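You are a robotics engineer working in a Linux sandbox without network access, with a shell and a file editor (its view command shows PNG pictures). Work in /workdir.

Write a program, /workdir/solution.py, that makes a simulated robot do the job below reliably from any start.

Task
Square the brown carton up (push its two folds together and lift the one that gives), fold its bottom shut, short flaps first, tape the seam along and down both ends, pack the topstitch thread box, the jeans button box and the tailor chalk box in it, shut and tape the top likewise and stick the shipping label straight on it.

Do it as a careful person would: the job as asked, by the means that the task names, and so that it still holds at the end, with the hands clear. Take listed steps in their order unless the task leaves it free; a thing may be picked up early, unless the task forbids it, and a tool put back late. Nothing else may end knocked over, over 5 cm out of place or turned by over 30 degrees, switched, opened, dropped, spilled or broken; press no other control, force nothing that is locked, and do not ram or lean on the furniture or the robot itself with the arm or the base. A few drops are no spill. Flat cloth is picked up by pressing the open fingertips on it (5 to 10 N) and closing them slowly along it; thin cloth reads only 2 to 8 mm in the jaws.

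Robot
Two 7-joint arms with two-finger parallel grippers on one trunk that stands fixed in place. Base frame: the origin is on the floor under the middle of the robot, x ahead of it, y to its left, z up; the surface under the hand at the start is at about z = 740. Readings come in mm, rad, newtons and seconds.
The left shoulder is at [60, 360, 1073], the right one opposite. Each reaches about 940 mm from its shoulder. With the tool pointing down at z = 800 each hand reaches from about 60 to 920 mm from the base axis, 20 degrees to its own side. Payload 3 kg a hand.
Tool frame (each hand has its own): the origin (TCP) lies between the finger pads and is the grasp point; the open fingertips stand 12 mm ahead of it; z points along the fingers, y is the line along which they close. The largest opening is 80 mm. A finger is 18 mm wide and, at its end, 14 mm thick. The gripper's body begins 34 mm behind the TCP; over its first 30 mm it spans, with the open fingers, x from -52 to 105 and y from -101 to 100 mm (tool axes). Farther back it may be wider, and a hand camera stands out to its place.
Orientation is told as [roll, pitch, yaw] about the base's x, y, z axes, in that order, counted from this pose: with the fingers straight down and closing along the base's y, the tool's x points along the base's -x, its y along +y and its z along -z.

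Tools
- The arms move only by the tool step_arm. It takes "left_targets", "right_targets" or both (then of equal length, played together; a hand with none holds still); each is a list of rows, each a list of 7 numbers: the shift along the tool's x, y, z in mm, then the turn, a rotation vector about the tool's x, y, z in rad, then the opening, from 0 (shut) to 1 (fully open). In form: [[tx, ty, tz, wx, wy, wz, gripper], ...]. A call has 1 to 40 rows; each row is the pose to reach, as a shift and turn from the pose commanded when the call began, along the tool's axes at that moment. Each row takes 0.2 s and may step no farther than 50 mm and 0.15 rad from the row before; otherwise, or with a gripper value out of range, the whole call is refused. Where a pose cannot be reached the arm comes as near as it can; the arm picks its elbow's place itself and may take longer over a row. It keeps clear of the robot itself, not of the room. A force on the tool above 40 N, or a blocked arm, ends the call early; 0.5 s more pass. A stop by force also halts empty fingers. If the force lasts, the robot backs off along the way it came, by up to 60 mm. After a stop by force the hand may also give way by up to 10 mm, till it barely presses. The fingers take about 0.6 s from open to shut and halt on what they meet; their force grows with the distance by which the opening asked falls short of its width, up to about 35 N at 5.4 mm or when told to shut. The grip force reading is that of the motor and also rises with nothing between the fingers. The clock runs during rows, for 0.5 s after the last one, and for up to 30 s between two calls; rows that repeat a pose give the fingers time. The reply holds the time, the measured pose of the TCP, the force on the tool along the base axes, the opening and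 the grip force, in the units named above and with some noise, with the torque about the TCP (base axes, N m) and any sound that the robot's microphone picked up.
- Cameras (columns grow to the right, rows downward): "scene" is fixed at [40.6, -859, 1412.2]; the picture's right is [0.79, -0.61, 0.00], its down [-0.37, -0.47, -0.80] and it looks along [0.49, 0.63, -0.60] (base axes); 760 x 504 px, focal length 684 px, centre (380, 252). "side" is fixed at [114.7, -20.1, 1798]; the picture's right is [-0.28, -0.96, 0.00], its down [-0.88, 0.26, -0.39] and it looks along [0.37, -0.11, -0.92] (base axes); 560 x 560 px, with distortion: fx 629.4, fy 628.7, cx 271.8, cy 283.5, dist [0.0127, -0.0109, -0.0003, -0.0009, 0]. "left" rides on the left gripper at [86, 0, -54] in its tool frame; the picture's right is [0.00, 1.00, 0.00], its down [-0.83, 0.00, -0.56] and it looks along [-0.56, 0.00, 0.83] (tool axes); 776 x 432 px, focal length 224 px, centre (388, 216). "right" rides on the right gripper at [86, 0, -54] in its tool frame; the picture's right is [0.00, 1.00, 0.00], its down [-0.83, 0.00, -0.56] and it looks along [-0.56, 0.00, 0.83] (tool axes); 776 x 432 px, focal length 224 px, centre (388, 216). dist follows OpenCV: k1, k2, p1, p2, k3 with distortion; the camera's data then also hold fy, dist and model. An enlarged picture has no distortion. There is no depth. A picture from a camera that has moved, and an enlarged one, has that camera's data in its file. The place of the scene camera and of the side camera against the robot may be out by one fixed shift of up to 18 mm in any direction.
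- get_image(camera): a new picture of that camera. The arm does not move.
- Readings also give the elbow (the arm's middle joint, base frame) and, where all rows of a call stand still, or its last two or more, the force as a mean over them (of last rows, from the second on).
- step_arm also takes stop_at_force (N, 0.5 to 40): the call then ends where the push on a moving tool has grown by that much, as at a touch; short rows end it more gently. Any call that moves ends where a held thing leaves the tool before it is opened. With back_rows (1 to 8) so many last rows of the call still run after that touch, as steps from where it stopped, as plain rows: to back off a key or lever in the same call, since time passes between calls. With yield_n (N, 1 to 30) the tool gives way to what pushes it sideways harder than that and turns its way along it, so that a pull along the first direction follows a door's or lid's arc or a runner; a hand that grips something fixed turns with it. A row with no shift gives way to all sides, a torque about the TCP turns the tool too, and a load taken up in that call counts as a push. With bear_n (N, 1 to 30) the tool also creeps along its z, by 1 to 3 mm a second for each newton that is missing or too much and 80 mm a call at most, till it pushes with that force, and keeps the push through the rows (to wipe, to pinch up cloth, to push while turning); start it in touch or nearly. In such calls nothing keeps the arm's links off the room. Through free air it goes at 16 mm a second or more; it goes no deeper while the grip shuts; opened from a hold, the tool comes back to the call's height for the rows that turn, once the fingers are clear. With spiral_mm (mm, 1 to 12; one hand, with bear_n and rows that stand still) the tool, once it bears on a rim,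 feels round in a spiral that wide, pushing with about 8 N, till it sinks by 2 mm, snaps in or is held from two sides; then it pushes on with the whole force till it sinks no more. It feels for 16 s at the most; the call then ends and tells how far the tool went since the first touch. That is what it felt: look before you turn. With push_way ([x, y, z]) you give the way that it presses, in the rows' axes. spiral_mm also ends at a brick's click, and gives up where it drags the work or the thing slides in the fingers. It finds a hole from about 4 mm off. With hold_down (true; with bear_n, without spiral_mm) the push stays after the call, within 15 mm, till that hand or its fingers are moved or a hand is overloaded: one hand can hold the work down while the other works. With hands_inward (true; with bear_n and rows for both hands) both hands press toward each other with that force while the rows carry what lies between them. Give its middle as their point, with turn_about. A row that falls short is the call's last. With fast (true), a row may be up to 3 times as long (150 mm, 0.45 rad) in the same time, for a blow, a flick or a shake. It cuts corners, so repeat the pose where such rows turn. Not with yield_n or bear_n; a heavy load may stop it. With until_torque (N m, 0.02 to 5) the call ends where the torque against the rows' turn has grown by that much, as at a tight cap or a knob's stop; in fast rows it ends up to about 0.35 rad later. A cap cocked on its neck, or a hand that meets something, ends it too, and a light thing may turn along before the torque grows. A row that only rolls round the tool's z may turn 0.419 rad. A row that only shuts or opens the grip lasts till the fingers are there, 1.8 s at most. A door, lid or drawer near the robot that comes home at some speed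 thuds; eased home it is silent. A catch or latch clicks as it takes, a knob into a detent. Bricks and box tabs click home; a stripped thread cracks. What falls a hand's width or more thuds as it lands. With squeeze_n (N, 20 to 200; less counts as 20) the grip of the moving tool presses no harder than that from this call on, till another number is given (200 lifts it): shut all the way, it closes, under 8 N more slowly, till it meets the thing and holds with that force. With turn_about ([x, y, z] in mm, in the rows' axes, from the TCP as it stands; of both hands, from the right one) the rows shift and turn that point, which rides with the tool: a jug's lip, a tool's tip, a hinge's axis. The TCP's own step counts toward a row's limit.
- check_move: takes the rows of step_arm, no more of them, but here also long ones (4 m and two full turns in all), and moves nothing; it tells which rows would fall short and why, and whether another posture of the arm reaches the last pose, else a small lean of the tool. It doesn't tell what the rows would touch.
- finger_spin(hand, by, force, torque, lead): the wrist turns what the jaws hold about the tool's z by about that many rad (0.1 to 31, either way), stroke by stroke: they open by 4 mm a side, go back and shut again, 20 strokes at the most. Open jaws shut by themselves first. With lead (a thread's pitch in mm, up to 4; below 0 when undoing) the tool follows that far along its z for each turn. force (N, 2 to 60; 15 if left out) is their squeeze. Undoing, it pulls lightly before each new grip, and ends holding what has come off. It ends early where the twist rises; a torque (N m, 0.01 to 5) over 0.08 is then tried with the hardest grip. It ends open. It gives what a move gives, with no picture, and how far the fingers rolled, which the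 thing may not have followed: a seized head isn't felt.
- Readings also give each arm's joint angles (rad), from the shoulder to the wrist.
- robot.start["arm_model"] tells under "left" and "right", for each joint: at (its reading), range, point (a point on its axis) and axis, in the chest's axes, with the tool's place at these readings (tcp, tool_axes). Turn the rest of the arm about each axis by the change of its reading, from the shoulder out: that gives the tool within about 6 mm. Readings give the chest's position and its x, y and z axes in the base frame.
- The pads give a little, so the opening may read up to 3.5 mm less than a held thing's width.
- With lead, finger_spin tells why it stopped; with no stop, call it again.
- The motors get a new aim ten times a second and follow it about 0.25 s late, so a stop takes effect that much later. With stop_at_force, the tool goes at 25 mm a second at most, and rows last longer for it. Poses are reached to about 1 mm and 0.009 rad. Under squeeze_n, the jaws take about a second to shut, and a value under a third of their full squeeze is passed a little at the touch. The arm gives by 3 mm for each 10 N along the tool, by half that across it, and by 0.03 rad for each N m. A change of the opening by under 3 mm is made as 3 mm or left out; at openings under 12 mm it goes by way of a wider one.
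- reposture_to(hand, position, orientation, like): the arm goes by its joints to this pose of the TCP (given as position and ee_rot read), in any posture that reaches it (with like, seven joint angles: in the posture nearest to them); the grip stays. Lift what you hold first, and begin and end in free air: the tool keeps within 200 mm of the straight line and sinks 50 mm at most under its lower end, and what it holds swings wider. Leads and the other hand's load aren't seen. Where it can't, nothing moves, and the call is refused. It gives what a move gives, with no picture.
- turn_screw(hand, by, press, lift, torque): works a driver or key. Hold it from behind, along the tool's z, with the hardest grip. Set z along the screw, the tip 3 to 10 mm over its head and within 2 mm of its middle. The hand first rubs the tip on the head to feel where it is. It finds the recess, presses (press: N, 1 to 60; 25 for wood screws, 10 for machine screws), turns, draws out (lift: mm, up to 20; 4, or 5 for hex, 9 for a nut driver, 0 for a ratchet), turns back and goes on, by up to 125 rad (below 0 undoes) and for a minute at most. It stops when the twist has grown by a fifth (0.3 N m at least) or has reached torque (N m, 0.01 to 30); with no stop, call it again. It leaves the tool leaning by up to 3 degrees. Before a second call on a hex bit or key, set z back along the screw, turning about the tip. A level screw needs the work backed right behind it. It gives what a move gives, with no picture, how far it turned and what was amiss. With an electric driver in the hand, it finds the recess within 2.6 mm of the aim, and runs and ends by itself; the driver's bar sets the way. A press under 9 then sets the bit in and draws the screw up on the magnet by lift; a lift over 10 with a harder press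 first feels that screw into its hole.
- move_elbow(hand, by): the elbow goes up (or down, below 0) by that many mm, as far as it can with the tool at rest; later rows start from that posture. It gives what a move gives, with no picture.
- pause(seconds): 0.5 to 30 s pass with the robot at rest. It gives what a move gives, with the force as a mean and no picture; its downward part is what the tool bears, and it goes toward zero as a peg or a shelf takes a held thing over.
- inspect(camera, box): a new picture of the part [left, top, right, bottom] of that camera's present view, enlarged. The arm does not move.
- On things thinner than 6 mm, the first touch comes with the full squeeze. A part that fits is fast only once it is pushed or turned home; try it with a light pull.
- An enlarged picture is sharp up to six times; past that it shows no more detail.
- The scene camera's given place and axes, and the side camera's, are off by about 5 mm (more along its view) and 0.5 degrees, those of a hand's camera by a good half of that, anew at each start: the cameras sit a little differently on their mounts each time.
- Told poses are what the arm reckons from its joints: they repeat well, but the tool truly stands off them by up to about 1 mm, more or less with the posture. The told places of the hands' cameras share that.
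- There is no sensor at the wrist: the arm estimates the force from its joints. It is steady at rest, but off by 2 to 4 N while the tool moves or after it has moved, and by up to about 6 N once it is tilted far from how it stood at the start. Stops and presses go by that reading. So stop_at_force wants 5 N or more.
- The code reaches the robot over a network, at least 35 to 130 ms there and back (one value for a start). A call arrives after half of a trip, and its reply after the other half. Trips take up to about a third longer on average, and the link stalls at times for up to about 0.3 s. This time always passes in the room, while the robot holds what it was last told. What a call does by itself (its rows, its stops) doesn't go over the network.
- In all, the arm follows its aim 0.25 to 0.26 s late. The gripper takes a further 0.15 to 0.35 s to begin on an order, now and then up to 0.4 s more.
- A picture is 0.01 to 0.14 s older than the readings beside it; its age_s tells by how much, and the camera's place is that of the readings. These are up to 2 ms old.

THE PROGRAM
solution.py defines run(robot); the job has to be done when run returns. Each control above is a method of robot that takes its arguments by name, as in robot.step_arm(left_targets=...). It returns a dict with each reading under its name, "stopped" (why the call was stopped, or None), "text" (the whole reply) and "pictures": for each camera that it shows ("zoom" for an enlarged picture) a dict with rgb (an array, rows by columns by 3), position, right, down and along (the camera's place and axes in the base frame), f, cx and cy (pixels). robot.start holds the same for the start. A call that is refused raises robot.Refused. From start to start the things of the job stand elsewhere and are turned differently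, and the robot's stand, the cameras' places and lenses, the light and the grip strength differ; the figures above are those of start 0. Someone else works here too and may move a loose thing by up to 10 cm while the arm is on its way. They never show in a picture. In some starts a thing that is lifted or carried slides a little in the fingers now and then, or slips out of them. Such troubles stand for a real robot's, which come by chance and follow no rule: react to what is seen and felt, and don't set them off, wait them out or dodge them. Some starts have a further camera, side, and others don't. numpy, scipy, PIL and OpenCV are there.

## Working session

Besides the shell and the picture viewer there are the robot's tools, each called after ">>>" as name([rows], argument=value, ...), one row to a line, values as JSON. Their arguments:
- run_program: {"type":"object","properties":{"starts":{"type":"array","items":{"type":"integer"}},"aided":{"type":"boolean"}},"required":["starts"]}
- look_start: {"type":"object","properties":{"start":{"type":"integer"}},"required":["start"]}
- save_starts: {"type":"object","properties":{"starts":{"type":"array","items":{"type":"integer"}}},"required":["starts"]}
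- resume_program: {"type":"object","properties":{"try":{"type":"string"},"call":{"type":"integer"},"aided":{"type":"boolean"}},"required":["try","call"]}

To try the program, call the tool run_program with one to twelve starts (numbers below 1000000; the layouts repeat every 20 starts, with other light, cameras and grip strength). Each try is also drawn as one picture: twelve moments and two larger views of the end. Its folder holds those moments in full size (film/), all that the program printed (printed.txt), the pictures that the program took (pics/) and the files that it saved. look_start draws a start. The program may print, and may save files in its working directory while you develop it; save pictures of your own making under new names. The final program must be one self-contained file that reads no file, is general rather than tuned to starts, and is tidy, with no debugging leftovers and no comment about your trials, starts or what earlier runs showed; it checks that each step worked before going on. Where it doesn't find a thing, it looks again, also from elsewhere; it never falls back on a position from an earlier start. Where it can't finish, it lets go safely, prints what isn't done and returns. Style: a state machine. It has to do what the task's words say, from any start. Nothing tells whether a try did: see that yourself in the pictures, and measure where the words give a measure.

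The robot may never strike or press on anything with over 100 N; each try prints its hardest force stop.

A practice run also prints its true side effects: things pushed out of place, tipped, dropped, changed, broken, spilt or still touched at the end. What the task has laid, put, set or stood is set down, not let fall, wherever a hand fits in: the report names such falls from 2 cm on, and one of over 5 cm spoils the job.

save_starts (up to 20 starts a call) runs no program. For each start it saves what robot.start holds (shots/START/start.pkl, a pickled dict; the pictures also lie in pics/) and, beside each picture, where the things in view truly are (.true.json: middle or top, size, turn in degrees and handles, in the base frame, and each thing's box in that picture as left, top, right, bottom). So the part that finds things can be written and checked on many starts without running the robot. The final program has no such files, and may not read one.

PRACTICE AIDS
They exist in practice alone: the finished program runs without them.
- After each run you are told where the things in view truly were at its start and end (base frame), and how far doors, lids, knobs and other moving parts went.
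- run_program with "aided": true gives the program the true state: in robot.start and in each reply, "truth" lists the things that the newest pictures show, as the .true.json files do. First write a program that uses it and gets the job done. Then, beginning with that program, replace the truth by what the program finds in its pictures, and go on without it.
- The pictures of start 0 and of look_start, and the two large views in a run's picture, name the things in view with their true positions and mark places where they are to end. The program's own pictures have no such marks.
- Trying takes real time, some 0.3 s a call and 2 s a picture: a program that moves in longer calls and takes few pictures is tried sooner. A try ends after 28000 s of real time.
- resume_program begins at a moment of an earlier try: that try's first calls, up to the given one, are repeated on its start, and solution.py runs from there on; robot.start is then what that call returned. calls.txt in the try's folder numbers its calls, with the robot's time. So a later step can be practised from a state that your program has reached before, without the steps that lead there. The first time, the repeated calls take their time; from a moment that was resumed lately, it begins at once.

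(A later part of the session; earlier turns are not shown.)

```bash
cd /workdir; sed -n 520,900p src/e_job.py
```

```text
        self.arms.move(placed([corner_way(self.stance, 0, 15), corner_way(self.stance, 110, 25)], goal), speed=75)

    def bring_by_flap(self, carton, goal):
        start, end = carton.place, goal.facing(carton.place.yaw)
        halfway = start.toward(end, 0.5)
        if max(carton.short) < 25:
            way, distance, hinge, angles, yaw = X, LENGTH / 2, SHORT_HINGE, carton.short, 90
        else:
            way, distance, hinge, angles, yaw = Y, WIDTH / 2, LONG_HINGE, carton.long, 0
        far = int(halfway.axes @ way @ (X - 0.3 * Y) > 0)
        out, angle = way * (2 * far - 1), angles[far]
        pinch = Pose(out * distance + Z * (self.stance.middle + hinge + 61), down(wrap(yaw, 180, 55 - halfway.yaw)), 0)
        wide = shifted(pinch, 14 * min(0, sin(angle)) * Z - 36 * sin(angle) * out)._replace(opening=min(80, 40 + abs(angle)))
        self.stand_aside("left")
        self.arms.travel("right", at(start, shifted(wide, 110 * Z)))
        self.arms.move(placed(only("right", wide), start), speed=80)
        self.arms.move(placed(only("right", Pose((wide.p + 2 * pinch.p) / 3, None, 24), pinch), start), speed=25)
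        self.take("right", "carton", start, 1, 10)
        lift = 14 * Z * (self.stance == BOTTOM_UP)
        self.arms.by("right", lift, speed=40)
        self.arms.move([way for part in np.linspace(0, 1, 7)[1:]
                        for way in placed(only("right", shifted(pinch, lift)), start.toward(end, part))], speed=75, spin=18)
        if lift.any():
            self.arms.by("right", -lift - 2 * Z, speed=25, stop_at_force=6)
        self.release("right", 44)

    def seen_at(self, goal, distance, angle):
        """The carton if it stands at the goal; otherwise it is brought there."""
        carton = self.remembered(self.see_carton)
        if carton.place.near(goal, distance, angle):
            return carton
        self.bring(carton, goal)
        return None

    def make_room(self, points):
        """Moves the standing carton if it is in the way of these points, and tells whether it was."""
        def gap(place):
            return clearance(points, [carton_block(place, self.flap_angles, self.stance)])

        def merit(goal):
            route = np.vstack([carton.place.toward(goal, part).world(CARTON_FOOTPRINT) for part in (0.4, 0.7, 1)])
            hands = placed([corner_way(self.stance, 130)], goal.facing(ALONG))[0]
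            reach = min(reach_left(hand, pose) for hand, pose in hands.items())
            return min(gap(goal), clearance(route, self.blocks("carton")) + 15, reach + 15, 30) - 0.03 * goal.distance(carton.place)

        if not self.carton_place or gap(self.carton_place) > 8:
            return False
        carton = self.see_carton()
        yaw = wrap(carton.place.yaw, 180, ALONG) if min(carton.long) > 35 else carton.place.yaw
        carton = carton._replace(place=carton.place.facing(yaw))
        goals = [Place(x, y, yaw) for x, y in grid(span(max(420, self.table.x + 95), 600, 15), span(-400, -80, 15))]
        self.bring(carton, max(goals, key=merit))
        for hand in HANDS:
            self.stand_aside(hand)
        return True

    # ------------------------------------------------------------ states: shutting and taping an end

    def short_flaps(self):
        """Both are bent far past flat, so that they spring back to flat and no farther."""
        if min(self.remembered(self.see_carton).short) > 86:
            return "long_flaps"
        carton = self.seen_at(self.work_place._replace(yaw=ACROSS), 40, 14)
        if carton:
            start = min(carton.short)
            ways = [short_flap_way(self.stance, start, 100, 30), short_flap_way(self.stance, start, 0, 12)]
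            self.arms.move(placed(ways, carton.place))
            ways = [short_flap_way(self.stance, angle) for angle in span(start, 167, 11)]
            self.arms.move(placed(ways, carton.place), speed=40)
            self.note("short", self.arms.force("left"), self.arms.force("right"), self.flaps())
            self.arms.pause(CREASE_TIME)
            ways = [short_flap_way(self.stance, angle) for angle in span(167, 75, 13)]
            self.arms.move(placed(ways + [short_flap_way(self.stance, 75, 120, 40)], carton.place), speed=70)
        return "short_flaps"

    def long_flaps(self):
        if min(self.remembered(self.see_carton).long) > 35:
            return "tape"
        carton = self.seen_at(self.work_place, 15, 5)
        if carton:
            start = min(carton.long) - 3
            ways = [long_flap_way(self.stance, start, 110, 40), long_flap_way(self.stance, start, 0, 12 - 0.4 * min(0, start))]
            self.arms.move(placed(ways, carton.place))
            self.arms.move(placed([long_flap_way(self.stance, angle) for angle in span(start, 97, 11)], carton.place), speed=35)
            self.note("long", self.arms.force("left"), self.arms.force("right"), self.flaps())
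            self.arms.pause(CREASE_TIME)
            ways = [long_flap_way(self.stance, angle) for angle in span(97, 20, 20)]
            self.arms.move(placed(ways + [long_flap_way(self.stance, 20, 80, 40)], carton.place), speed=75)
        return "long_flaps"

    def tape(self):
        carton = self.remembered(self.see_carton)
        if min(carton.long) <= 35:
            return "long_flaps"
        if "gun" in self.astray:
            self.stand_aside("left")
            self.move_gun(self.gun_park)
        elif self.seen_at(self.work_place, 30, 9):
            if self.strips and min(carton.long) > 84:
                if self.tape_is_whole(carton.place):
                    return "turn_over" if self.stance == BOTTOM_UP else "label"
                if self.strips >= 3:
                    print("Not done: the tape holds the flaps, but it does not seem to run all the way.")
                    return "turn_over" if self.stance == BOTTOM_UP else "label"
            self.take_gun()
            self.run_tape(carton.place)
            self.put_gun(self.gun_park)
        return "tape"

    def run_tape(self, place):
        arms, stance = self.arms, self.stance

        def gun(*stops, shift=0):
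            return placed(only("right", *(shifted(gun_way(stance, stop)["right"], shift) for stop in stops)), place)

        def roll_on_wall(stops, shifts):
            """Presses the roller on an end wall till tape is heard to come off the roll, rolls on and gives the shift."""
            for shift in np.outer(shifts, X):
                arms.heard = ""
                arms.move(gun(stops[0], shift=shift), speed=12, spin=10)
                arms.pause()
                self.note("wall", shift[0], "rip" in arms.heard, roller(), arms.force("right") - weight, arms.force("left"))
                if "rip" in arms.heard:
                    break
            arms.move(gun(*stops[1:], shift=shift), speed=20)
            return shift

        def left(*poses):
            return placed(only("left", *poses), place)

        def roller():
            p, R, _ = arms.pose("right")
            return place.local(p + R @ GUN_GRIP.R.T @ (ROLLER - GUN_GRIP.p))

        over_park = only("right", at(self.gun_park, shifted(GUN_GRIP, 45 * Z)))
        arms.move(over_park + gun(TAPE_APPROACH[0]), speed=125, spin=23)
        arms.reposture("right", arms.aim["right"], TAPE_POSTURE)
        arms.move(left(flap_press(stance, 110), flap_press(stance, 50)))
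        arms.move(left(flap_press(stance, 6)), speed=30)
        arms.move(left(flap_press(stance, -8)), speed=15)
        arms.move(gun(*TAPE_APPROACH[1:]), speed=100)
        arms.pause()
        weight = arms.force("right")
        self.strips += 1
        roll_on_wall(TAPE_FAR_END, (0, -3, -6, -9, -12))
        arms.move(gun(*TAPE_FAR_CORNER), speed=20)
        ease = np.clip((arms.force("right")[2] - weight[2] - 9) / 5, -2.5, 2.5) * Z
        self.note("top", roller(), arms.force("right") - weight, ease[2], arms.width("right"))
        arms.by("left", 40 * Z, speed=50)
        arms.move(left(shifted(flap_press(stance, 55), 170 * Y), edge_hold(stance, 70, 110)))
        arms.move(gun(*TAPE_TOP[:-1], shift=ease), speed=30, spin=11)
        self.note("near", roller(), arms.force("right") - weight)
        arms.move(left(edge_hold(stance, 60, 30), edge_hold(stance, 8)), speed=80)
        arms.move(left(edge_hold(stance, -11)), speed=15)
        arms.move(gun(TAPE_TOP[-1], shift=ease) + gun(*TAPE_NEAR_CORNER), speed=20, spin=14)
        nudged = roll_on_wall(TAPE_NEAR_END, (0, 3, 6, 9))
        self.note("down", roller(), arms.force("right") - weight, arms.force("left"), arms.width("right"))
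        arms.move(gun(*TAPE_CUT, shift=nudged), speed=20, spin=9)
        arms.move([{**a, **b} for a, b in zip(left(edge_hold(stance, 30), edge_hold(stance, 110, 120)), gun(*TAPE_RETREAT))],
                  speed=90, spin=23)
        arms.move(over_park, speed=125, spin=23)

    # ------------------------------------------------------------ states: turning over and packing

    def turn_over(self):
        place = self.remembered(self.see_carton).place
        first = placed([clamp_way(QUARTERS[0].start + 130 * Z, 0, 0, 140)], place)[0]
        for hand in HANDS:
            self.arms.travel(hand, first[hand], CLAMP_POSTURES[hand])
        for quarter in QUARTERS:
            def before(half):
                return placed([clamp_way(quarter.start, quarter.yaws[0], quarter.roll, half)], place)

            def after(half):
                return placed([clamp_way(quarter.end - Z, quarter.yaws[1], quarter.roll + 90, half)], place)

            self.arms.move(before(97), speed=110)
            self.arms.move(before(CLAMP), speed=25)
            self.note("clamp", self.arms.force("left"), self.arms.force("right"))
            self.arms.move(placed(quarter_turn(quarter), place), speed=70, spin=20)
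            self.note("rolled", self.arms.force("left"), self.arms.force("right"))
            self.arms.move(after(CLAMP) + after(97), speed=28)
        last = QUARTERS[-1]
        self.arms.move(placed([clamp_way(last.end + 190 * Z, last.yaws[1], 180, 180)], place))
        self.carton_place = place.moved(*last.end[:2], last.yaws[1]).moved(-50)
        self.stance, self.strips = UPRIGHT, 0
        self.choose_work_place()
        return "flare"

    def flare(self):
        """The long flaps are bent outward to make room for the hand that packs."""
        carton = self.remembered(self.see_carton)
        if max(carton.long) < -28:
            return "pack"
        start = max(carton.long) + 12
        self.arms.move(placed([long_flap_way(UPRIGHT, start, up, inner=True) for up in (130, 50)], carton.place))
        self.arms.move(placed([long_flap_way(UPRIGHT, start, inner=True)], carton.place), speed=75)
        self.arms.move(placed([long_flap_way(UPRIGHT, a, inner=True) for a in span(start, -75, 11)], carton.place), speed=32)
        self.note("flare", self.arms.force("left"), self.arms.force("right"), self.flaps())
        self.arms.pause(CREASE_TIME)
        ways = [long_flap_way(UPRIGHT, a, inner=True) for a in span(-75, -20, 14)]
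        self.arms.move(placed(ways + [long_flap_way(UPRIGHT, -20, 80, inner=True)], carton.place), speed=70)
        return "flare"

    def pack(self):
        """The boxes go one on another in the middle, where the short flaps pass them."""
        waiting = [name for name in GOODS if name not in self.packed]
        if not waiting:
            return "short_flaps"
        carton = self.seen_at(self.work_place._replace(yaw=ACROSS), 40, 14)
        if not carton:
            return "pack"
        name, middle = waiting[0], carton.place.moved(turn=-90)
        self.stand_aside("right")
        found = fallen = name in self.astray and self.see_inside(name, middle, {4, self.floor})
        if not fallen:
            offset = self.fetch_good(name)
            if offset is None:
                return "pack"
            self.carry_good(name, middle, offset)
            found = self.see_inside(name, middle, [self.set_good(name, middle, self.floor, offset)])
        self.note("packed", name, found and carton.place.local(found.place.world((0, 0, found.extras))), found and wrap(found.place.yaw - carton.place.yaw, 180), found and found.score * 100)
        if not found:
            self.astray.add(name)
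            raise Setback(f"the {name} is not to be seen in the carton")
        self.packed.append(name)
        self.floor = max(self.floor, found.extras + GOODS[name].size[2])
        del self.things[name]
        if fallen:
            self.settle_good(name, found, middle)
        return "pack"

    def settle_good(self, name, found, middle):
        """Takes up a box that fell into the carton and sets it down in the middle, if the hand fits round it."""
        aside = middle.local(found.place.world((0, 0, 0)))[1]
        if abs(aside) < 19 and abs(wrap(found.place.yaw - middle.yaw, 180)) < 25:
            self.grip_good(name, middle, shifted(good_grip(name), vec(0, np.clip(aside, -6, 6), found.extras))._replace(opening=80))
            self.set_good(name, middle, found.extras)

    def see_inside(self, name, middle, floors):
        """The fit of a box that lies in the carton at one of these heights, or None."""
        self.arms.travel("left", at(middle, shifted(good_grip(name), 215 * Z))._replace(opening=80))
        view = self.cameras.view("left")
        found = best_of(find_good(view, name, *around(middle, 140), floor) for floor in floors)
        inside = found and (abs(middle.local(found.place.world((0, 0, 0)))[:2]) < (WIDTH / 2 - 10, LENGTH / 2 - 10)).all()
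        return found if inside else None

    def best_grip(self, name, place):
        """The yaw and offset of the grip on a box that has the most room, and that room."""
        blocks, options = self.blocks(name), []
        for turn, offset in product((0, 180), (0, -8, 8, -16, 16)):
            there, twist = unwound("left", place.moved(turn=turn))
            if abs(twist) < TWIST:
                gap = min(clearance(there.world(hand_points(good_grip(name, offset))), blocks),
                          reach_left("left", at(there, shifted(good_grip(name, offset), 202 * Z))) - 8)
                options.append((min(gap, 12) - 0.2 * abs(offset) - 0.01 * abs(there.yaw + 110), there, offset, gap))
        return max(options)[1:]

    def see_good(self, name):
        def hover(place):
            return at(self.best_grip(name, place)[0], shifted(good_grip(name), 150 * Z)._replace(opening=80))

        return self.close_look(name, "left", hover).place

    def fetch_good(self, name):
        """Grips a box on the table and gives the grip's offset; or slides a box free that has no room for that."""
        place, offset, gap = self.best_grip(name, self.see_good(name))
        if gap < 4:
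            self.slide_good(name)
            return None
        self.grip_good(name, place, good_grip(name, offset))
        return offset

    def grip_good(self, name, place, grip):
        self.arms.move(placed(only("left", shifted(grip, 130 * Z), shifted(grip, 25 * Z)), place), speed=125)
        if self.arms.move(placed(only("left", grip), place), stop_at_force=8):
            raise Setback("the fingers came down on something")
        self.take("left", name, place, GOODS[name].size[1] - 5, GOODS[name].size[1] + 3, squeeze=20)

    def carry_good(self, name, place, offset):
        """Lifts the box over the flaps and takes it to above this place."""
        self.arms.by("left", max(0, TABLE_Z + 202 + GOODS[name].size[2] - self.arms.aim["left"].p[2]) * Z, speed=125)
        over = at(place, shifted(good_grip(name, offset), 202 * Z))._replace(opening=None)
        halfway = Pose((self.arms.aim["left"].p + over.p) / 2, down((self.held["left"].place.yaw + place.yaw) / 2) @ rot(Y, 15))
        self.arms.go("left", halfway, over, speed=150, spin=28)

    def set_good(self, name, place, floor, offset=0):
        """Lowers the box till it stands, which is expected at the height `floor`, and gives the height at which it did."""
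        grip = good_grip(name, offset)._replace(opening=None)
        self.arms.move(placed(only("left", shifted(grip, (floor + 22) * Z)), place), speed=75)
        self.arms.move(placed(only("left", shifted(grip, -8 * Z)), place), speed=18, stop_at_force=6)
        level = place.local(self.arms.pose("left").p)[2] - grip.p[2]
        self.note("set", place.local(self.arms.pose("left").p) - grip.p, floor, self.arms.width("left"))
        self.release("left", GOODS[name].size[1] + 16)
        self.arms.move(placed(only("left", shifted(grip, 190 * Z), shifted(good_grip(name), 215 * Z)._replace(opening=80)), place),
                       speed=125)
        self.arms.pause()
        return min(level, floor)

    def slide_good(self, name, avoided=()):
        """Slides a box to where it can be gripped, clear of the carton's side of the table and of some points."""
        (length, width, height), least_y = GOODS[name].size, min(self.things[name].y, -60)

        def room(goal):
            gap = clearance(avoided, blocks_of(name, goal)) - 8 if len(avoided) else 100
            return min(gap, self.best_grip(name, goal)[2], goal.y - least_y + 12)

        self.slide("left", name, height * Z, footprint(-length / 2, length / 2, -width / 2, width / 2), room, 7)

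    # ------------------------------------------------------------ states: the label

    def label(self):
        carton, stuck = self.remembered(self.see_label)
        if stuck:
            return "press_label"
        self.stand_aside("right")
        place = self.close_look("label", "left",
                                lambda place: look_pose(place.world((0, 0, FEEDER_HEIGHT)), place.yaw, 56, 240)).place
        R = label_hold(42)
        under = Pose(vec(12 - LABEL_SIZE[0] / 2, 0, FEEDER_HEIGHT) - 12 * R[:, 2], R, 26)
        self.arms.travel("left", at(place, shifted(under, vec(-50, 0, 120))), LABEL_POSTURE)
        self.arms.move(placed(only("left", shifted(under, -40 * X)), place), speed=100)
        self.arms.move(placed(only("left", under), place), speed=40)
        ways = only("left", shifted(under, 8 * Z), shifted(under, vec(2, 0, 11))._replace(opening=14),
                    shifted(under, vec(5, 0, 16))._replace(opening=0))
        self.arms.move(placed(ways, place), speed=15, squeeze_n=200)
        self.arms.grip("left", 0)
        self.arms.by("left", place.axes @ vec(6, 0, 44), speed=20)
        self.arms.by("left", 110 * Z, speed=50)
        self.note("lifted", self.arms.width("left") * 10)
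        found = find_label(self.cameras.view("left"), *around(place, 120))
        if found and found.score > 0.8 and found.place.near(place, 15, 10):
            raise Setback("the label stayed on its feeder")
        self.arms.move(placed(only("left", LABEL_LAYING[0]), carton), speed=100, spin=17)
        self.arms.move(placed(only("left", *LABEL_LAYING[1:]), carton), speed=25)
        self.arms.grip("left", 16)
        self.arms.move(placed(only("left", *LABEL_RETREAT), carton), speed=18)
        self.arms.by("left", carton.axes @ vec(20, 50, 80))
        return "label"

    def see_label(self):
        """The carton's place, and that of the label on it or None."""
        place = self.see_carton().place
        found = best_of(find_stuck_label(view, place) for view in self.views)
        self.note("label", found and (place.local(found.place.world((0, 0, 0))).round(), round(found.place.yaw - place.yaw, 1), round(found.score, 2)))
        return place, found and found.place

    def press_label(self):
        _, label = self.remembered(self.see_label)
        if not label:
            return "label"
        self.stand_aside("right")
        spots = [Pose(vec(x, 0, UPRIGHT.top + 12), down(0), 36) for x in (0, 40, -40)]
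        self.arms.move(placed(only("left", shifted(spots[0], 80 * Z)), label))
        for spot in spots:
            self.arms.move(placed(only("left", shifted(spot, 8 * Z)), label), speed=100)
            self.arms.move(placed(only("left", shifted(spot, -8 * Z)), label), speed=15, stop_at_force=8)
            self.note("press", label.local(self.arms.pose("left").p)[2] - spot.p[2], self.arms.force("left"))
            self.arms.by("left", 12 * Z)
        carton, label = self.see_label()
        if not label:
            return "label"
        if abs(label.yaw - carton.yaw) > 5:
            print("Not done: the label is stuck on askew.")
        return "return_gun"

    def return_gun(self):
        self.stand_aside("left")
        found = self.remembered(self.see_gun)
        if found.place.near(self.gun_home, 15, 8) and not found.extras:
            return "done"
        self.move_gun(self.gun_home)
        return "return_gun"

    def note(self, *words):
        pass


def run(robot):
    Job(robot).run()
```

```bash
cd /workdir; cat src/a_geom.py src/d_paths.py
```

```text
"""Sets up, packs, tapes and labels a carton with two arms.

Lengths are in mm and angles in degrees. Heights called h are counted from the table top.
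"""
from collections import namedtuple
from itertools import product

import cv2
import numpy as np
from scipy.optimize import least_squares
from scipy.spatial.transform import Rotation

X, Y, Z = np.eye(3)
HANDS = ("left", "right")
SIDE = {"left": 1, "right": -1}

TABLE_Z, TABLE_DEPTH, TABLE_WIDTH = 740.0, 700.0, 1200.0
LENGTH, WIDTH, FLAP = 223.0, 154.0, 76.0    # the carton, between the middles of its walls
LONG_HINGE, SHORT_HINGE = 51.0, 47.0        # from half the height of the walls
LABEL_SIZE, FEEDER_HEIGHT, TAPE_WIDTH = (114.0, 76.0), 75.0, 48.0

Stance = namedtuple("Stance", "middle top")     # heights of the middle of the walls and of the shut upper end
BOTTOM_UP, UPRIGHT = Stance(126.0, 179.0), Stance(51.0, 104.0)

# Colours are told as log(red / green), log(green / blue). A box's tint is that of its rim, less that of pale things.
PALE = (0.12, 0.17)
Good = namedtuple("Good", "size tint")
GOODS = {"topstitch thread box": Good((100.0, 50.0, 34.0), (0.43, 0.26)),
         "tailor chalk box": Good((80.0, 52.0, 24.0), (-0.02, 0.42)),
         "jeans button box": Good((75.0, 48.0, 30.0), (-0.08, -0.22))}


class Setback(Exception):
    """A step did not work."""


class Refusal(Setback):
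    """The robot did not take a call, and nothing moved."""


# ---------------------------------------------------------------- geometry

def vec(*values):
    return np.array(values, float)


def norm(v):
    return np.linalg.norm(v, axis=-1)


def unit(v):
    v = np.asarray(v, float)
    return v / norm(v)[..., None]


def sin(angle):
    return np.sin(np.radians(angle))


def cos(angle):
    return np.cos(np.radians(angle))


def wrap(angle, period=360, about=0):
    """The angle, changed by whole periods so as to lie nearest to `about`."""
    return about + (angle - about + period / 2) % period - period / 2


def rot(axis, angle):
    return Rotation.from_rotvec(unit(axis) * np.radians(angle)).as_matrix()


def rotvec(R):
    return Rotation.from_matrix(R).as_rotvec()


def down(yaw):
    """Tool axes with the fingers straight down; the camera looks toward `yaw`."""
    return rot(Z, yaw) @ np.diag([-1.0, 1.0, -1.0])


def frame(fingers, closing):
    """Tool axes from the way the fingers point and the line along which they close."""
    z = unit(fingers)
    y = unit(closing - z * (closing @ z))
    return np.column_stack([np.cross(y, z), y, z])


def grid(*axes):
    return np.stack(np.meshgrid(*axes, indexing="ij"), -1).reshape(-1, len(axes))


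def span(low, high, step):
    return np.linspace(low, high, int(np.ceil(abs(high - low) / step)) + 1)


def around(place, radius):
    return (place.x - radius, place.x + radius), (place.y - radius, place.y + radius)


class Place(namedtuple("Place", "x y yaw")):
    """A frame on the table top: x along the thing, y to the left of that, z up."""

    @property
    def axes(self):
        c, s = cos(self.yaw), sin(self.yaw)
        return np.array([[c, -s, 0], [s, c, 0], [0, 0, 1]])

    def world(self, points):
        return np.asarray(points, float) @ self.axes.T + (self.x, self.y, TABLE_Z)

    def local(self, points):
        return (np.asarray(points, float) - (self.x, self.y, TABLE_Z)) @ self.axes

    def moved(self, along=0, across=0, turn=0):
        return Place(*self.world((along, across, 0))[:2], self.yaw + turn)

    def facing(self, yaw, period=180):
        """The same place of a symmetric thing, told with the yaw nearest to this one."""
        return Place(self.x, self.y, wrap(self.yaw, period, yaw))

    def toward(self, other, part):
        return Place(*(np.add(self, part * np.subtract(other, self))))

    def distance(self, other):
        return np.hypot(self.x - other.x, self.y - other.y)

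    def near(self, other, distance, angle):
        return self.distance(other) < distance and abs(wrap(self.yaw - other.yaw)) < angle


# ---------------------------------------------------------------- paths, each in the frame of its thing
# The flat or lying carton: x across the folds, from the middle of the lower long wall; y toward the top flaps.
# The standing carton: x along the seam, from its middle.

ACROSS, ALONG = -90, 18                 # the seam's yaw for the short flaps; for the long flaps and the tape
CREASE_TIME = 4                         # seconds for which a crease is held bent, so that it sets
ROLLER, HANDLE_END = vec(139, -49, 29), vec(-151, -15.5, 29)    # in the frame of the tape gun
# The hand leans so that the end of the handle lies under the camera, which keeps the gun from sagging in the jaws.
GUN_GRIP = Pose(vec(-38, -15.5, 29), down(0) @ rot(Y, -17))
GUN_NOSE, GUN_SWING = 152, 281          # the nose's x; from there to the grip for turning the gun over


def flat_press(across):
    """Both hands on the flat carton, to each side of its middle on a line at this yaw."""
    return {hand: Pose(vec(75, 0, 24) + 95 * SIDE[hand] * (rot(Z, across) @ X),
                       down(across + 90 + 90 * SIDE[hand]) @ rot(Y, -10), 40) for hand in HANDS}


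def fold_stop(angle):
    """The left fingers as a stop at the left fold. The hand leans out of the way as the wall rises."""
    lean = np.interp(angle, (35, 70), (0, 30))
    R = rot(Y, -lean)
    return Pose(vec(-112, 0, 5 + 0.3 * lean) + R @ vec(-9, 0, 9), R @ down(0), 64)


def fold_arc(angle):
    """Where the right fold is, when the short walls stand at this angle."""
    return vec(110 + 150 * cos(angle), 0, 150 * sin(angle))


def fold_pusher(angle):
    """The right fingers at the right fold. They meet a flat carton high up, where a push has a lever to open it."""
    return Pose(fold_arc(angle) + vec(9, 0, np.interp(angle, (6, 25), (14, 9))), down(180), 64)


def lift_fold(touch, start, angles):
    """From a touch on the right fold at the start angle, squeezes the folds together and carries that fold up."""
    squeezes = np.interp(angles, (2, 2.8, 5.5, 7, 12, 25, 45), (0, 2, 17, 17, 14, 8, 4))
    return [{"left": fold_stop(angle),
             "right": Pose(touch + fold_pusher(angle).p - fold_pusher(start).p - squeeze * X)}
            for angle, squeeze in zip(angles, squeezes)]


def bend_over(corner, start, angles):
    """The right fingers on the upper corner, which is here at the start angle."""
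    return only("right", *(Pose(corner + fold_arc(angle) - fold_arc(start)) for angle in angles))


def tube_pinch(angle, slant):
    """The left fingers about the upper long flap at the bottom end of the lying carton."""
    return Pose(vec(WIDTH * cos(angle) - 30, -119, WIDTH * sin(angle) + 1), frame(rot(Z, -slant) @ Y, Z), 40)


def on_flap(hinge, out, angle, reach, tips, inner=False):
    """The TCP's place at which the fingertips, given from the TCP, lie on a flap that is folded inward by the angle."""
    along = Z * cos(angle) - out * sin(angle)
    normal = (Z * sin(angle) + out * cos(angle)) * (-1 if inner else 1)
    return hinge + along * (reach - np.mean(tips @ along)) + normal * (2 - min(tips @ normal))


def short_flap_way(stance, angle, up=0, back=0):
    """Both hands, each with its inner finger on a short flap."""
    way = {}
    for hand in HANDS:
        out = -SIDE[hand] * X
        R = rot(Y, -SIDE[hand] * np.interp(angle, (110, 160), (30, 8))) @ down(90)
        tips = np.array([R @ vec(0, -SIDE[hand] * y, 12) for y in (40, 54)])
        reach = np.interp(angle, (0, 90, 135), (55, 48, 36))
        p = on_flap(out * 112 + Z * (stance.middle + SHORT_HINGE), out, angle, reach, tips)
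        way[hand] = Pose(p + up * Z + back * out, R, 80)
    return way


def long_flap_way(stance, angle, up=0, back=0, inner=False):
    """Both hands, each with both fingers on the outer or the inner face of a long flap."""
    way = {}
    for hand in HANDS:
        out = SIDE[hand] * Y
        R = rot(X, -SIDE[hand] * (25 if inner else 32)) @ down(-90 * SIDE[hand])
        tips = np.array([R @ vec(x, 0, 12) for x in (-9, 9)])
        reach = 58 if inner else np.interp(angle, (0, 90), (55, 48))
        p = on_flap(out * WIDTH / 2 + Z * (stance.middle + LONG_HINGE), out, angle, reach, tips, inner)
        way[hand] = Pose(p + up * Z + back * out, R, 80)
    return way


def corner_way(stance, up=0, back=0):
    """Both hands with their open fingers astride opposite corners of the shut end."""
    return {hand: Pose(SIDE[hand] * (vec(LENGTH / 2, WIDTH / 2, 0) + (back - 25) * unit(X + Y)) + (stance.top - 10 + up) * Z,
                       down(135 + 90 * SIDE[hand]) @ rot(Y, -10), 80) for hand in HANDS}


def gun_raised(side, angle):
    """The right fingers on the end of the gun's handle, raised about the nose. `side` is 1 if overturned, else -1."""
    return Pose(vec(GUN_NOSE - GUN_SWING * cos(angle), 17 * side, GUN_SWING * sin(angle)),
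                rot(Y, (5 - angle) / 2) @ down(90 - 90 * side))


def gun_handling(place, side):
    """What a gun that lies so needs next, and the poses of the right hand for that."""
    place, twist = unwound("right", place)
    if abs(twist) > TWIST:
        reversed_grip = Pose(vec(-70, 16.5 * side, 29), down(180))
        return "slewing", [at(place.moved(turn=-turn * np.sign(twist)), reversed_grip) for turn in (0, 28, 56)]
    if side > 0:
        return "raising", [at(place, gun_raised(side, angle)) for angle in span(4, 66, 9)]
    return "taking", [at(place, GUN_GRIP)]


def gun_outline(side):
    points = np.vstack([outline(130, 23)[::6] + (-86, 15.5), circle(35, -10, 54), circle(139, 49, 14), circle(110, 32, 18)])
    return np.insert(points * (1, side), 2, 0, 1)


def gun_frame(stance, x, h, lean, y=0):
    """The gun with its roller at x and at h over the top. The handle leans toward the near end by `lean`."""
    R = rot(Y, -lean) @ np.column_stack([-Z, X, -Y])
    return Pose(vec(x, y, stance.top + h) - R @ ROLLER, R)


def gun_way(stance, stop):
    p, R, _ = gun_frame(stance, *stop)
    return {"right": Pose(p + R @ GUN_GRIP.p, R @ GUN_GRIP.R)}


# The roller's x, its height over the top and the gun's lean, from the far wall to the cut at the near wall.
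TAPE_APPROACH = ((-30, 50, 0, -190), (115, 50, 10, -60), (134, 25, 10), (134, -46, 10))
TAPE_FAR_END = ((120, -46, 10), (116, -6, 10))
TAPE_FAR_CORNER = ((123, 6, 10), (123, 17, 10), (116, 19, 8), (107, 17, 5), (104, 11.5, 3), (60, 11.5, -10))
TAPE_TOP = ((0, 11.5, 0), (-40, 11.5, 10), (-90, 11.5, 20), (-110, 10.5, 20))
TAPE_NEAR_CORNER = ((-125, 12, 35), (-134, 6, 48), (-134, -12, 48))
TAPE_NEAR_END = ((-123, -12, 56), (-119, -46, 56))
TAPE_CUT = ((-122, -43, 36), (-165, -45, 30))
TAPE_RETREAT = ((-170, -15, 24, -30), (-145, 15, 12, -170))
TAPE_POSTURE = (-0.1, 0.5, -0.5, 1.7, 0.9, 2.2, 0.6)    # the elbow out, which turns the shoulder away from the handle


def flap_press(stance, h):
    """The left fingers on both long flaps, near the end that is taped last."""
    return Pose(vec(-70, 0, stance.top + 12 + h), down(0), 64 if h > 0 else 48)


def edge_hold(stance, h, out=0):
    """The left fingers on the left edge of the top, clear of the gun."""
    R = rot(X, -35) @ down(-90)
    return Pose(vec(10, 66 + out, stance.top + 5 + h) - 12 * R[:, 2], R, 56)


def clamp_way(middle, yaw, roll, half):
    """Both hands with their fingertips `half` to each side of a point, rolled with the carton about its cross axis."""
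    way = {}
    for hand in HANDS:
        out = SIDE[hand] * (rot(Z, yaw) @ Y)
        R = rot(out, SIDE[hand] * roll) @ frame(-out, np.cross(out, Z)) @ rot(Y, 12 * cos(roll))
        way[hand] = Pose(middle + out * (half + 9 * abs(R[:, 0] @ out)) - 12 * R[:, 2], R, 80)
    return way


CLAMP = 73.25
CLAMP_POSTURES = {"left": (1.0, 0.5, -0.1, 2.1, 2.66, 0.8, -2.85), "right": (-0.2, 0.46, 0, 2.2, 0.8, 1.3, -2.7)}
Quarter = namedtuple("Quarter", "start end yaws roll")
QUARTERS = (Quarter(vec(-50, 0, 149), vec(19, -29, 163), (0, -15), 0),
            Quarter(vec(-61, -7.5, 163), vec(36, -41, 113), (-15, -23), 90))


def quarter_turn(quarter):
    """Lifts the clamped carton a little and rolls it forward onto its next side."""
    ways = []
    for part in np.linspace(0, 1, 7):
        middle = quarter.start + part * (quarter.end - quarter.start)
        middle[2] = 14 + quarter.start[2] * cos(90 * part) + quarter.end[2] * sin(90 * part)
        ways.append(clamp_way(middle, np.interp(part, (0, 1), quarter.yaws), quarter.roll + 90 * part, CLAMP))
    return ways


def good_grip(name, offset=0, turn=0):
    """The left fingers about the top of a box, across its width, with the camera tipped up."""
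    _, width, height = GOODS[name].size
    return Pose(vec(offset, 0, height + 1), down(turn) @ rot(Y, 15), width + 12)


def label_hold(pitch):
    """Tool axes with the fingers pointing forward and down, one over the other."""
    return frame(vec(cos(pitch), 0, -sin(pitch)), Z) @ rot(Y, 15)


LABEL_POSTURE = (0.03, 0.54, 0.72, 2.31, -1.76, 1.1, 0.69)
LABEL_MIDDLE = vec(25, 34, UPRIGHT.top)
LABEL_LAYING = [Pose(LABEL_MIDDLE + (x, 0, h), label_hold(46)) for x, h in ((-1, 140), (-1, 93), (-19, 72), (-34, 48), (-39, 30))]
LABEL_RETREAT = [Pose(LABEL_MIDDLE + (x, 0, h), label_hold(46)) for x, h in ((-54, 34), (-74, 45))]


# ---------------------------------------------------------------- room on the table

Block = namedtuple("Block", "place length width height slope", defaults=(0,))


def blocks_of(name, place):
    """The room that a thing takes."""
    if name == "flat":
        return [Block(place.moved(75), 374, 256, 12)]
    if name in GOODS:
        return [Block(place, *GOODS[name].size)]
    if name == "label":
        return [Block(place.moved(22), 120, 120, FEEDER_HEIGHT + 2), Block(place, *LABEL_SIZE, FEEDER_HEIGHT + 2)]
    if name == "gun":
        return [Block(place.moved(-86, -15), 130, 24, 46), Block(place.moved(30, 10), 116, 108, 60),
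                Block(place.moved(110, -32, -35), 100, 36, 57)]
    return [Block(place.moved(150), 300, 430, 270, 60)] if name == "leaflet" else []


def carton_block(place, flaps, stance):
    length, width = (size + 8 + 2 * FLAP * max(0, -sin(min(angles))) for size, angles in zip((LENGTH, WIDTH), flaps))
    return Block(place, length, width, stance.top + FLAP * cos(np.clip(np.min(flaps), 0, 90)))


def clearance(points, blocks):
    """About how far the nearest of the points is from the blocks."""
    least = 100.0
    for block in blocks:
        x, y, h = block.place.local(points).T
        gaps = np.maximum(np.maximum(abs(x) - block.length / 2, abs(y) - block.width / 2), h - block.height)
        if block.slope:
            gaps = np.maximum(gaps, h * cos(block.slope) - (x + block.length / 2) * sin(block.slope))
        least = min(least, gaps.min())
    return least


def hand_points(pose):
    """Points on the fingers, body, camera and wrist of a hand."""
    half = (80 if pose.opening is None else pose.opening) / 2
    fingers = grid((-9, 9), (half, half + 14), (12, -5)), grid((-9, 9), [half + 26], [-25])
    parts = [*fingers, *(finger * (1, -1, 1) for finger in fingers), grid((-18, 18), span(-101, 101, 26), (-34, -110)),
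             grid([-52], (-17, 17), (-47, -83)), grid((50, 78, 96, 113), (-18, 18), (-44, -88))]
    for x, y, radius, z in ((0, 0, 46, -115), (0, 0, 48, -180), (0, 0, 50, -245), (-44, 44, 26, -132)):
        parts.append(np.insert(circle(x, y, radius, 8), 2, z, 1))
    return np.vstack(parts) @ pose.R.T + pose.p


def arm_points(hand, pose):
    """Points on a hand, its wrist and the end of its forearm, for a pose in the base frame that points about down."""
    inward = -rot(Z, heading(hand, pose.p)) @ X
    wrist = pose.p - 210 * pose.R[:, 2] + 88 * inward
    ball = np.vstack([np.insert(circle(0, 0, radius, 8), 2, h, 1) for radius, h in ((58, 0), (35, -45))])
    return np.vstack([hand_points(pose), wrist + ball, wrist + 88 * SIDE[hand] * np.cross(inward, Z) + 0.8 * ball])


def swept(ways):
    return np.vstack([hand_points(pose) for way in ways for pose in way.values()])


def footprint(x0, x1, y0, y1):
    return grid(span(x0, x1, 25), span(y0, y1, 25), [0])


FLAT_FOOTPRINT = footprint(-112, 262, -128, 128)
CARTON_FOOTPRINT = footprint(-115, 115, -80, 80)
GUN_ROOM = np.vstack([footprint(-155, 155, -65, 65), hand_points(GUN_GRIP)])


def passing_height(points, blocks):
    """How far points on the table have to be lifted to pass over the blocks."""
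    return next((h for h in (45, 100, 150, 200) if clearance(points + h * Z, blocks) > 5), 250)


def squaring_room():
    ways = [{"left": fold_stop(a), "right": fold_pusher(a)} for a in (2, 12, 55, 84)]
    ways += only("left", shifted(fold_stop(2), -14 * X), shifted(fold_stop(84), vec(-25, 0, 30)))
    leaning_wall = np.vstack([grid([-110 - h], span(-128, 128, 32), [h]) for h in (35, 55, 75, 106)])
    return np.vstack([swept(ways + only("right", shifted(fold_pusher(2), 9 * X))), FLAT_FOOTPRINT, leaning_wall])


def taping_room(stance):
    stops = (*TAPE_APPROACH, *TAPE_NEAR_END, TAPE_CUT[-1])
    outline_of_gun = np.vstack([np.insert(circle(34, 10.5, 56, 12), 2, 29, 1), HANDLE_END])
    points = [swept([gun_way(stance, stop) for stop in stops])]
    points += [outline_of_gun @ R.T + p for p, R, _ in (gun_frame(stance, *stop) for stop in stops)]
    points += [np.insert(circle(0, 0, radius, 36), 2, 0, 1) for radius in (100, 140)]
    if stance == BOTTOM_UP:
        ways = [clamp_way(q.start, q.yaws[0], q.roll, 100) for q in QUARTERS] + quarter_turn(QUARTERS[0])[1:4]
        ways += [clamp_way(q.end, q.yaws[1], q.roll + 90, 100) for q in QUARTERS]
        points += [swept(ways), footprint(-130, 100, -130, 40)]
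    return np.vstack(points)


def room_for(hand, poses, blocks):
    """The room that an arm has at these poses: from the blocks, from the end of its reach and from the right shoulder."""
    return min(min(clearance(arm_points(hand, pose), blocks), reach_left(hand, shifted(pose, 100 * Z)) - 8,
                   wrist_room(pose) - 220) for pose in poses)


def wrist_room(pose):
    """How far a wrist is from the axis of the right shoulder."""
    return norm((pose.p - 210 * pose.R[:, 2])[:2] - (60, -360))


def suits_arms(place, stance):
    """Whether the arms reach a carton here, the left wrist can turn it over or label it, and the gun passes the shoulder."""
    ways = placed([gun_way(stance, stop) for stop in TAPE_APPROACH] + only("left", flap_press(stance, 110)), place)
    gun = gun_frame(stance, *TAPE_NEAR_END[0])
    if stance == BOTTOM_UP:
        clamp = placed([clamp_way(QUARTERS[0].start, 0, 0, CLAMP)], place)[0]["left"]
        wrist_is_free = heading("left", clamp.p - 210 * clamp.R[:, 2]) > place.yaw - 72
    else:
        wrist_is_free = wrist_room(at(place, LABEL_RETREAT[-1])) > 212
    return (min(reach_left(hand, pose) for way in ways for hand, pose in way.items()) > 18 and wrist_is_free
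            and wrist_room(placed([gun_way(stance, TAPE_NEAR_END[0])], place)[0]["right"]) > 275
            and norm(place.world(gun.p + gun.R @ HANDLE_END)[:2] - (90, -325)) > 90)


def roomiest(places, points, blocks, cost):
    """The place with enough room about the points, or the most, at the least cost; and the room there."""
    rooms = [min(clearance(place.world(points), blocks), 22) for place in places]
    best = int(np.argmax([room - cost(place) for room, place in zip(rooms, places)]))
    return places[best], rooms[best]
```

```bash
cd /workdir; cat src/c_arms.py; cat dev/x21.py; cat dev/build
```

```text
# ---------------------------------------------------------------- arms and cameras

Pose = namedtuple("Pose", "p R opening", defaults=(None, None, None))   # what is None stays as it is
HIGH = TABLE_Z + 340                                                    # a tool up here passes over everything
TWIST = 145                                                             # how far a wrist is turned to either side


def at(place, pose):
    """A pose, taken from the frame of a place into the base frame."""
    p, R, opening = pose
    return Pose(None if p is None else place.world(p), None if R is None else place.axes @ R, opening)


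def placed(ways, place):
    """Waypoints, each {hand: pose}, taken from the frame of a place into the base frame."""
    return [{hand: at(place, pose) for hand, pose in way.items()} for way in ways]


def only(hand, *poses):
    return [{hand: pose} for pose in poses]


def shifted(pose, shift):
    return pose._replace(p=pose.p + shift)


def heading(hand, p):
    """The direction from a hand's shoulder to a point."""
    return np.degrees(np.arctan2(p[1] - 360 * SIDE[hand], p[0] - 60))


def unwound(hand, place):
    """The place, told with the yaw at which a hand over it is least twisted; and that twist."""
    untwisted = heading(hand, place) - 43 * SIDE[hand]
    place = place.facing(untwisted, 360)
    return place, place.yaw - untwisted


def reach_left(hand, pose):
    """By how much an arm could stretch farther than it does at this pose."""
    way = (pose.p - 210 * pose.R[:, 2] - (60, 360 * SIDE[hand], 1073)) @ pose.R
    return 719 - np.hypot(norm(way[:2]) - 88, way[2])


def within_reach(hand, pose):
    """The pose, drawn as far toward the shoulder as the arm needs."""
    nearer = (shifted(pose, -distance * (rot(Z, heading(hand, pose.p)) @ X)) for distance in range(0, 200, 10))
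    return next((each for each in nearer if reach_left(hand, each) > 12), pose)


def upright_posture(hand, pose):
    """Joint angles, in rad, with the elbow up and the wrist unwound, for a tool that points about down."""
    way = heading(hand, pose.p)
    roll = wrap(np.degrees(np.arctan2(-pose.R[0, 1], pose.R[1, 1])) - way, 360, -43 * SIDE[hand])
    return [np.radians(-SIDE[hand] * way), 0.1, 0, 2.1, 0, 1.0, np.radians(SIDE[hand] * roll)]


def look_pose(target, azimuth, elevation, distance):
    """The tool's pose from which its camera has the target in the middle of the part that the fingers leave free."""
    R = rot(Z, azimuth) @ rot(Y, elevation - 70) @ down(0)
    way = rot(Z, azimuth) @ vec(cos(elevation), 0, -sin(elevation))
    return Pose(target - distance * way - R @ vec(86, 0, -54), R, 80)


class Arms:
    """Moves the tools through waypoints in the base frame and keeps track of the commanded poses."""

    def __init__(self, robot):
        self.robot, self.reply, self.heard, self.moves = robot, robot.start, "", 0
        self.aim = {hand: Pose(*self.pose(hand)[:2], self.width(hand)) for hand in HANDS}

    def call(self, control, **arguments):
        try:
            reply = getattr(self.robot, control)(**arguments)
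        except self.robot.Refused as refusal:
            raise Refusal(f"{control} was refused: {refusal}") from None
        if "left_position" in reply:
            self.reply = reply
        self.moves += control in ("step_arm", "reposture_to")
        self.heard += " ".join(line for line in reply["text"].splitlines() if "heard" in line)
        return reply

    def pose(self, hand):
        R = Rotation.from_euler("xyz", self.reply[hand + "_ee_rot"]).as_matrix() @ down(0)
        return Pose(np.array(self.reply[hand + "_position"]), R)

    def width(self, hand):
        return self.reply[hand + "_grip_width"]

    def force(self, hand):
        return np.array(self.reply[hand + "_ft_force"])

    def sync(self, *hands):
        for hand in hands:
            self.aim[hand] = Pose(*self.pose(hand)[:2], self.aim[hand].opening)

    def pause(self, seconds=0.6):
        self.call("pause", seconds=seconds)

    def steps(self, ways, speed, spin):
        """The waypoints, split into steps of one row each."""
        now = {hand: self.aim[hand] for hand in HANDS if any(hand in way for way in ways)}
        for way in ways:
            goal = {hand: Pose(*(old if new is None else new for old, new in zip(now[hand], way.get(hand, Pose()))))
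                    for hand in now}
            shifts = {hand: goal[hand].p - now[hand].p for hand in now}
            turns = {hand: rotvec(now[hand].R.T @ goal[hand].R) for hand in now}
            seconds = max(max(norm(shifts[hand]) / speed, np.degrees(norm(turns[hand])) / spin) for hand in now)
            count = max(1, int(np.ceil(seconds / 0.2 - 1e-6)))
            for part in np.arange(1, count + 1) / count:
                yield {hand: Pose(now[hand].p + part * shifts[hand],
                                  now[hand].R @ Rotation.from_rotvec(part * turns[hand]).as_matrix(),
                                  goal[hand].opening) for hand in now}
            now = goal

    def row(self, hand, pose):
        p, R, _ = self.aim[hand]
        return [float(v) for v in (*(R.T @ (pose.p - p)), *rotvec(R.T @ pose.R), np.clip(pose.opening / 80, 0, 1))]

    def move(self, ways, speed=200, spin=35, **options):
        """Runs through the waypoints at mm and degrees a second. Tells whether a touch that was asked for ended it."""
        steps = list(self.steps(ways, speed, spin))
        while steps:
            rows = {hand: [self.row(hand, step[hand]) for step in steps[:40]] for hand in steps[0]}
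            wide = [i for each in rows.values() for i, row in enumerate(each) if norm(row[3:6]) > 2.6]
            count = min(wide + [len(steps), 40])
            reply = self.call("step_arm", **{hand + "_targets": rows[hand][:count] for hand in rows}, **options)
            self.aim.update(steps[count - 1])
            steps = steps[count:]
            if reply["stopped"] and "as much as was asked" in reply["text"]:
                self.sync(*rows)
                return True
            if reply["stopped"] or "out of reach" in reply["text"]:
                self.sync(*HANDS)
                if "left the tool" in reply["text"]:
                    raise Setback("what the hand held slipped out")
                raise Setback("the arm was stopped" if reply["stopped"] else "a pose was out of reach")
            if "bear_n" in options:
                self.sync(*rows)
        return False

    def go(self, hand, *poses, **options):
        return self.move(only(hand, *poses), **options)

    def by(self, hand, shift, **options):
        return self.go(hand, shifted(self.aim[hand], shift), **options)

    def grip(self, hand, opening, **options):
        """Sets the fingers and gives the width at which they end."""
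        self.go(hand, Pose(opening=opening), Pose(), **options)
        self.pause()
        return self.width(hand)

    def rise(self, *hands):
        low = {hand: self.aim[hand] for hand in hands if self.aim[hand].p[2] < HIGH - 10}
        if low:
            self.move([{hand: within_reach(hand, pose._replace(p=vec(*pose.p[:2], h))) for hand, pose in low.items()}
                       for h in (max(HIGH - 100, *(pose.p[2] for pose in low.values())), HIGH)])

    def travel(self, hand, pose, posture=None):
        """Goes up, and then by the joints to a pose in free air, with the arm in a known posture."""
        (p, R, opening), pose = self.aim[hand], within_reach(hand, pose)
        if norm(p - pose.p) < 3 and norm(rotvec(R.T @ pose.R)) < 0.02 and pose.opening == opening and not posture:
            return
        self.rise(hand)
        if pose.opening is not None and pose.opening != self.aim[hand].opening:
            self.go(hand, Pose(opening=pose.opening))
        try:
            self.reposture(hand, pose, posture)
        except Refusal:
            self.reposture(hand, Pose(vec(480, 300 * SIDE[hand] - 100, HIGH + 40), down(0)))
            self.reposture(hand, pose, posture)

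    def reposture(self, hand, pose, posture=None):
        reply = self.call("reposture_to", hand=hand, position=pose.p.tolist(),
                          orientation=Rotation.from_matrix(pose.R @ down(0)).as_euler("xyz").tolist(),
                          like=[float(q) for q in posture or upright_posture(hand, pose)])
        self.sync(hand)
        if reply["stopped"] or norm(self.aim[hand].p - pose.p) > 15:
            self.sync(*HANDS)
            raise Setback("the arm did not get there")


class Cameras:
    """The two hand cameras."""

    def __init__(self, arms):
        self.arms = arms
        self.mounts = {hand: np.zeros(6) for hand in HANDS}
        self.first = {hand: (arms.robot.start["pictures"][hand], arms.pose(hand)) for hand in HANDS}

    def view(self, hand, points=None):
        """A new picture; enlarged, if points are given, to the part that holds them."""
        if points is None:
            picture = self.arms.call("get_image", camera=hand)["pictures"][hand]
        else:
            picture = self.arms.call("inspect", camera=hand, box=self.box(hand, points))["pictures"]["zoom"]
        return View(picture, self.mounts[hand], self.arms.width(hand))

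    def box(self, hand, points):
        (picture, then), now = self.first[hand], self.arms.pose(hand)
        pixels = View(picture, self.mounts[hand]).project((points - now.p) @ now.R @ then.R.T + then.p)
        size = np.array(picture["rgb"].shape[1::-1])
        low = np.clip(pixels.min(0), 0, size - 60)
        return [int(v) for v in (*low, *np.clip(pixels.max(0), low + 60, size))]

import random
SHOW = ("gun", "slide", "tape")
def experiment(job):
    rnd = random.Random(int(job.arms.robot.start["left_position"][0] * 10) + SEED); left = [NDROP]; arms = job.arms
    def run_tape(place):
        if not left[0]: return Job.run_tape(job, place)
        left[0] -= 1
        gun = lambda *stops: placed([gun_way(job.stance, s) for s in stops], place)
        first = only("right", at(job.gun_park, shifted(GUN_GRIP, 45 * Z))) + gun(TAPE_APPROACH[0])
        kind = rnd.choice("aabbcde")
        if kind == "a":
            st = list(arms.steps(first, 125, 23)); arms.move(st[:int(len(st) * rnd.uniform(.55, .95))], speed=200, spin=35)
        else:
            arms.move(first, speed=125, spin=23); arms.reposture("right", arms.aim["right"], TAPE_POSTURE)
            f = rnd.random()
            if kind == "c": arms.move(gun(np.add(TAPE_APPROACH[0], f * np.subtract(TAPE_APPROACH[1], TAPE_APPROACH[0]))), speed=100)
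            if kind == "d": arms.move(gun(*TAPE_APPROACH[1:3]), speed=100)
            if kind == "e": arms.move(gun(TAPE_RETREAT[-1]), speed=100)
        arms.grip("right", 50); arms.pause(1.5); arms.grip("right", 0)
        arms.call("get_image", camera="scene"); t = TR["red tape gun"]
        print("\nDROP", kind, "->", t["centre"], t.get("yaw"), "tilt", t.get("tilt"), "red tape gun" in arms.truth, "w", r1(arms.width("right")))
        raise Setback("test drop")
    job.run_tape = run_tape
    job.run()
SEED, NDROP = 0, 4
#!/usr/bin/env python3
# build [final] [stop=a,b] [truth=1] [maxfail=n] [resume=runs/xxx:call]
import sys,re,pickle,py_compile
o=dict(a.split('=') if '=' in a else (a,1) for a in sys.argv[1:])
s=''.join(open(f'/workdir/src/{f}.py').read() for f in ('a_geom','b_vision','c_arms','d_paths','e_job'))
if 'final' in o:
    s=re.sub(r'\n +self\.note\(.*','',s).replace('''
    def note(self, *words):
        pass
''','')
else:
    states=sorted(set(re.findall(r'return "(\w+)"',s)+re.findall(r'else "(\w+)"\n',s)+['survey'])-{'done'})
    res='None'
    if 'resume' in o:
        res=''
        for item in o['resume'].split(','):
            d,n,*ast=item.split(':'); S=pickle.load(open(f'/workdir/runs/{d}/snap.pkl','rb'))
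            clock=float([l for l in open(f'/workdir/runs/{d}/calls.txt') if l.split()[0]==n][0].split()[1])
            res+='(%r,%s,%s,%r),'%(clock,n,re.sub(r",'survey':<function.*?0x\w+>",'',S[max(k for k in S if k<=int(n))]),[m for m in ('gun','topstitch thread box','tailor chalk box','jeans button box') if m[:3] in ast])
        res='[%s]'%res
    s+='\nSTATES=%r; STOP=%r; VERBOSE=%s; MAXFAIL=%s; RESUME=%s\n'%(states,o.get('stop','').split(','),o.get('v',0),o.get('maxfail',2),res)+open('/workdir/src/z_dev.py').read()
if 'exp' in o: s+=open('/workdir/dev/%s.py'%o['exp']).read()
open('/workdir/solution.py','w').write(s); 
try: compile(s,'solution.py','exec')
except SyntaxError as e: print('SYNTAX',e.lineno,e.msg,(e.text or '')[:150])
```

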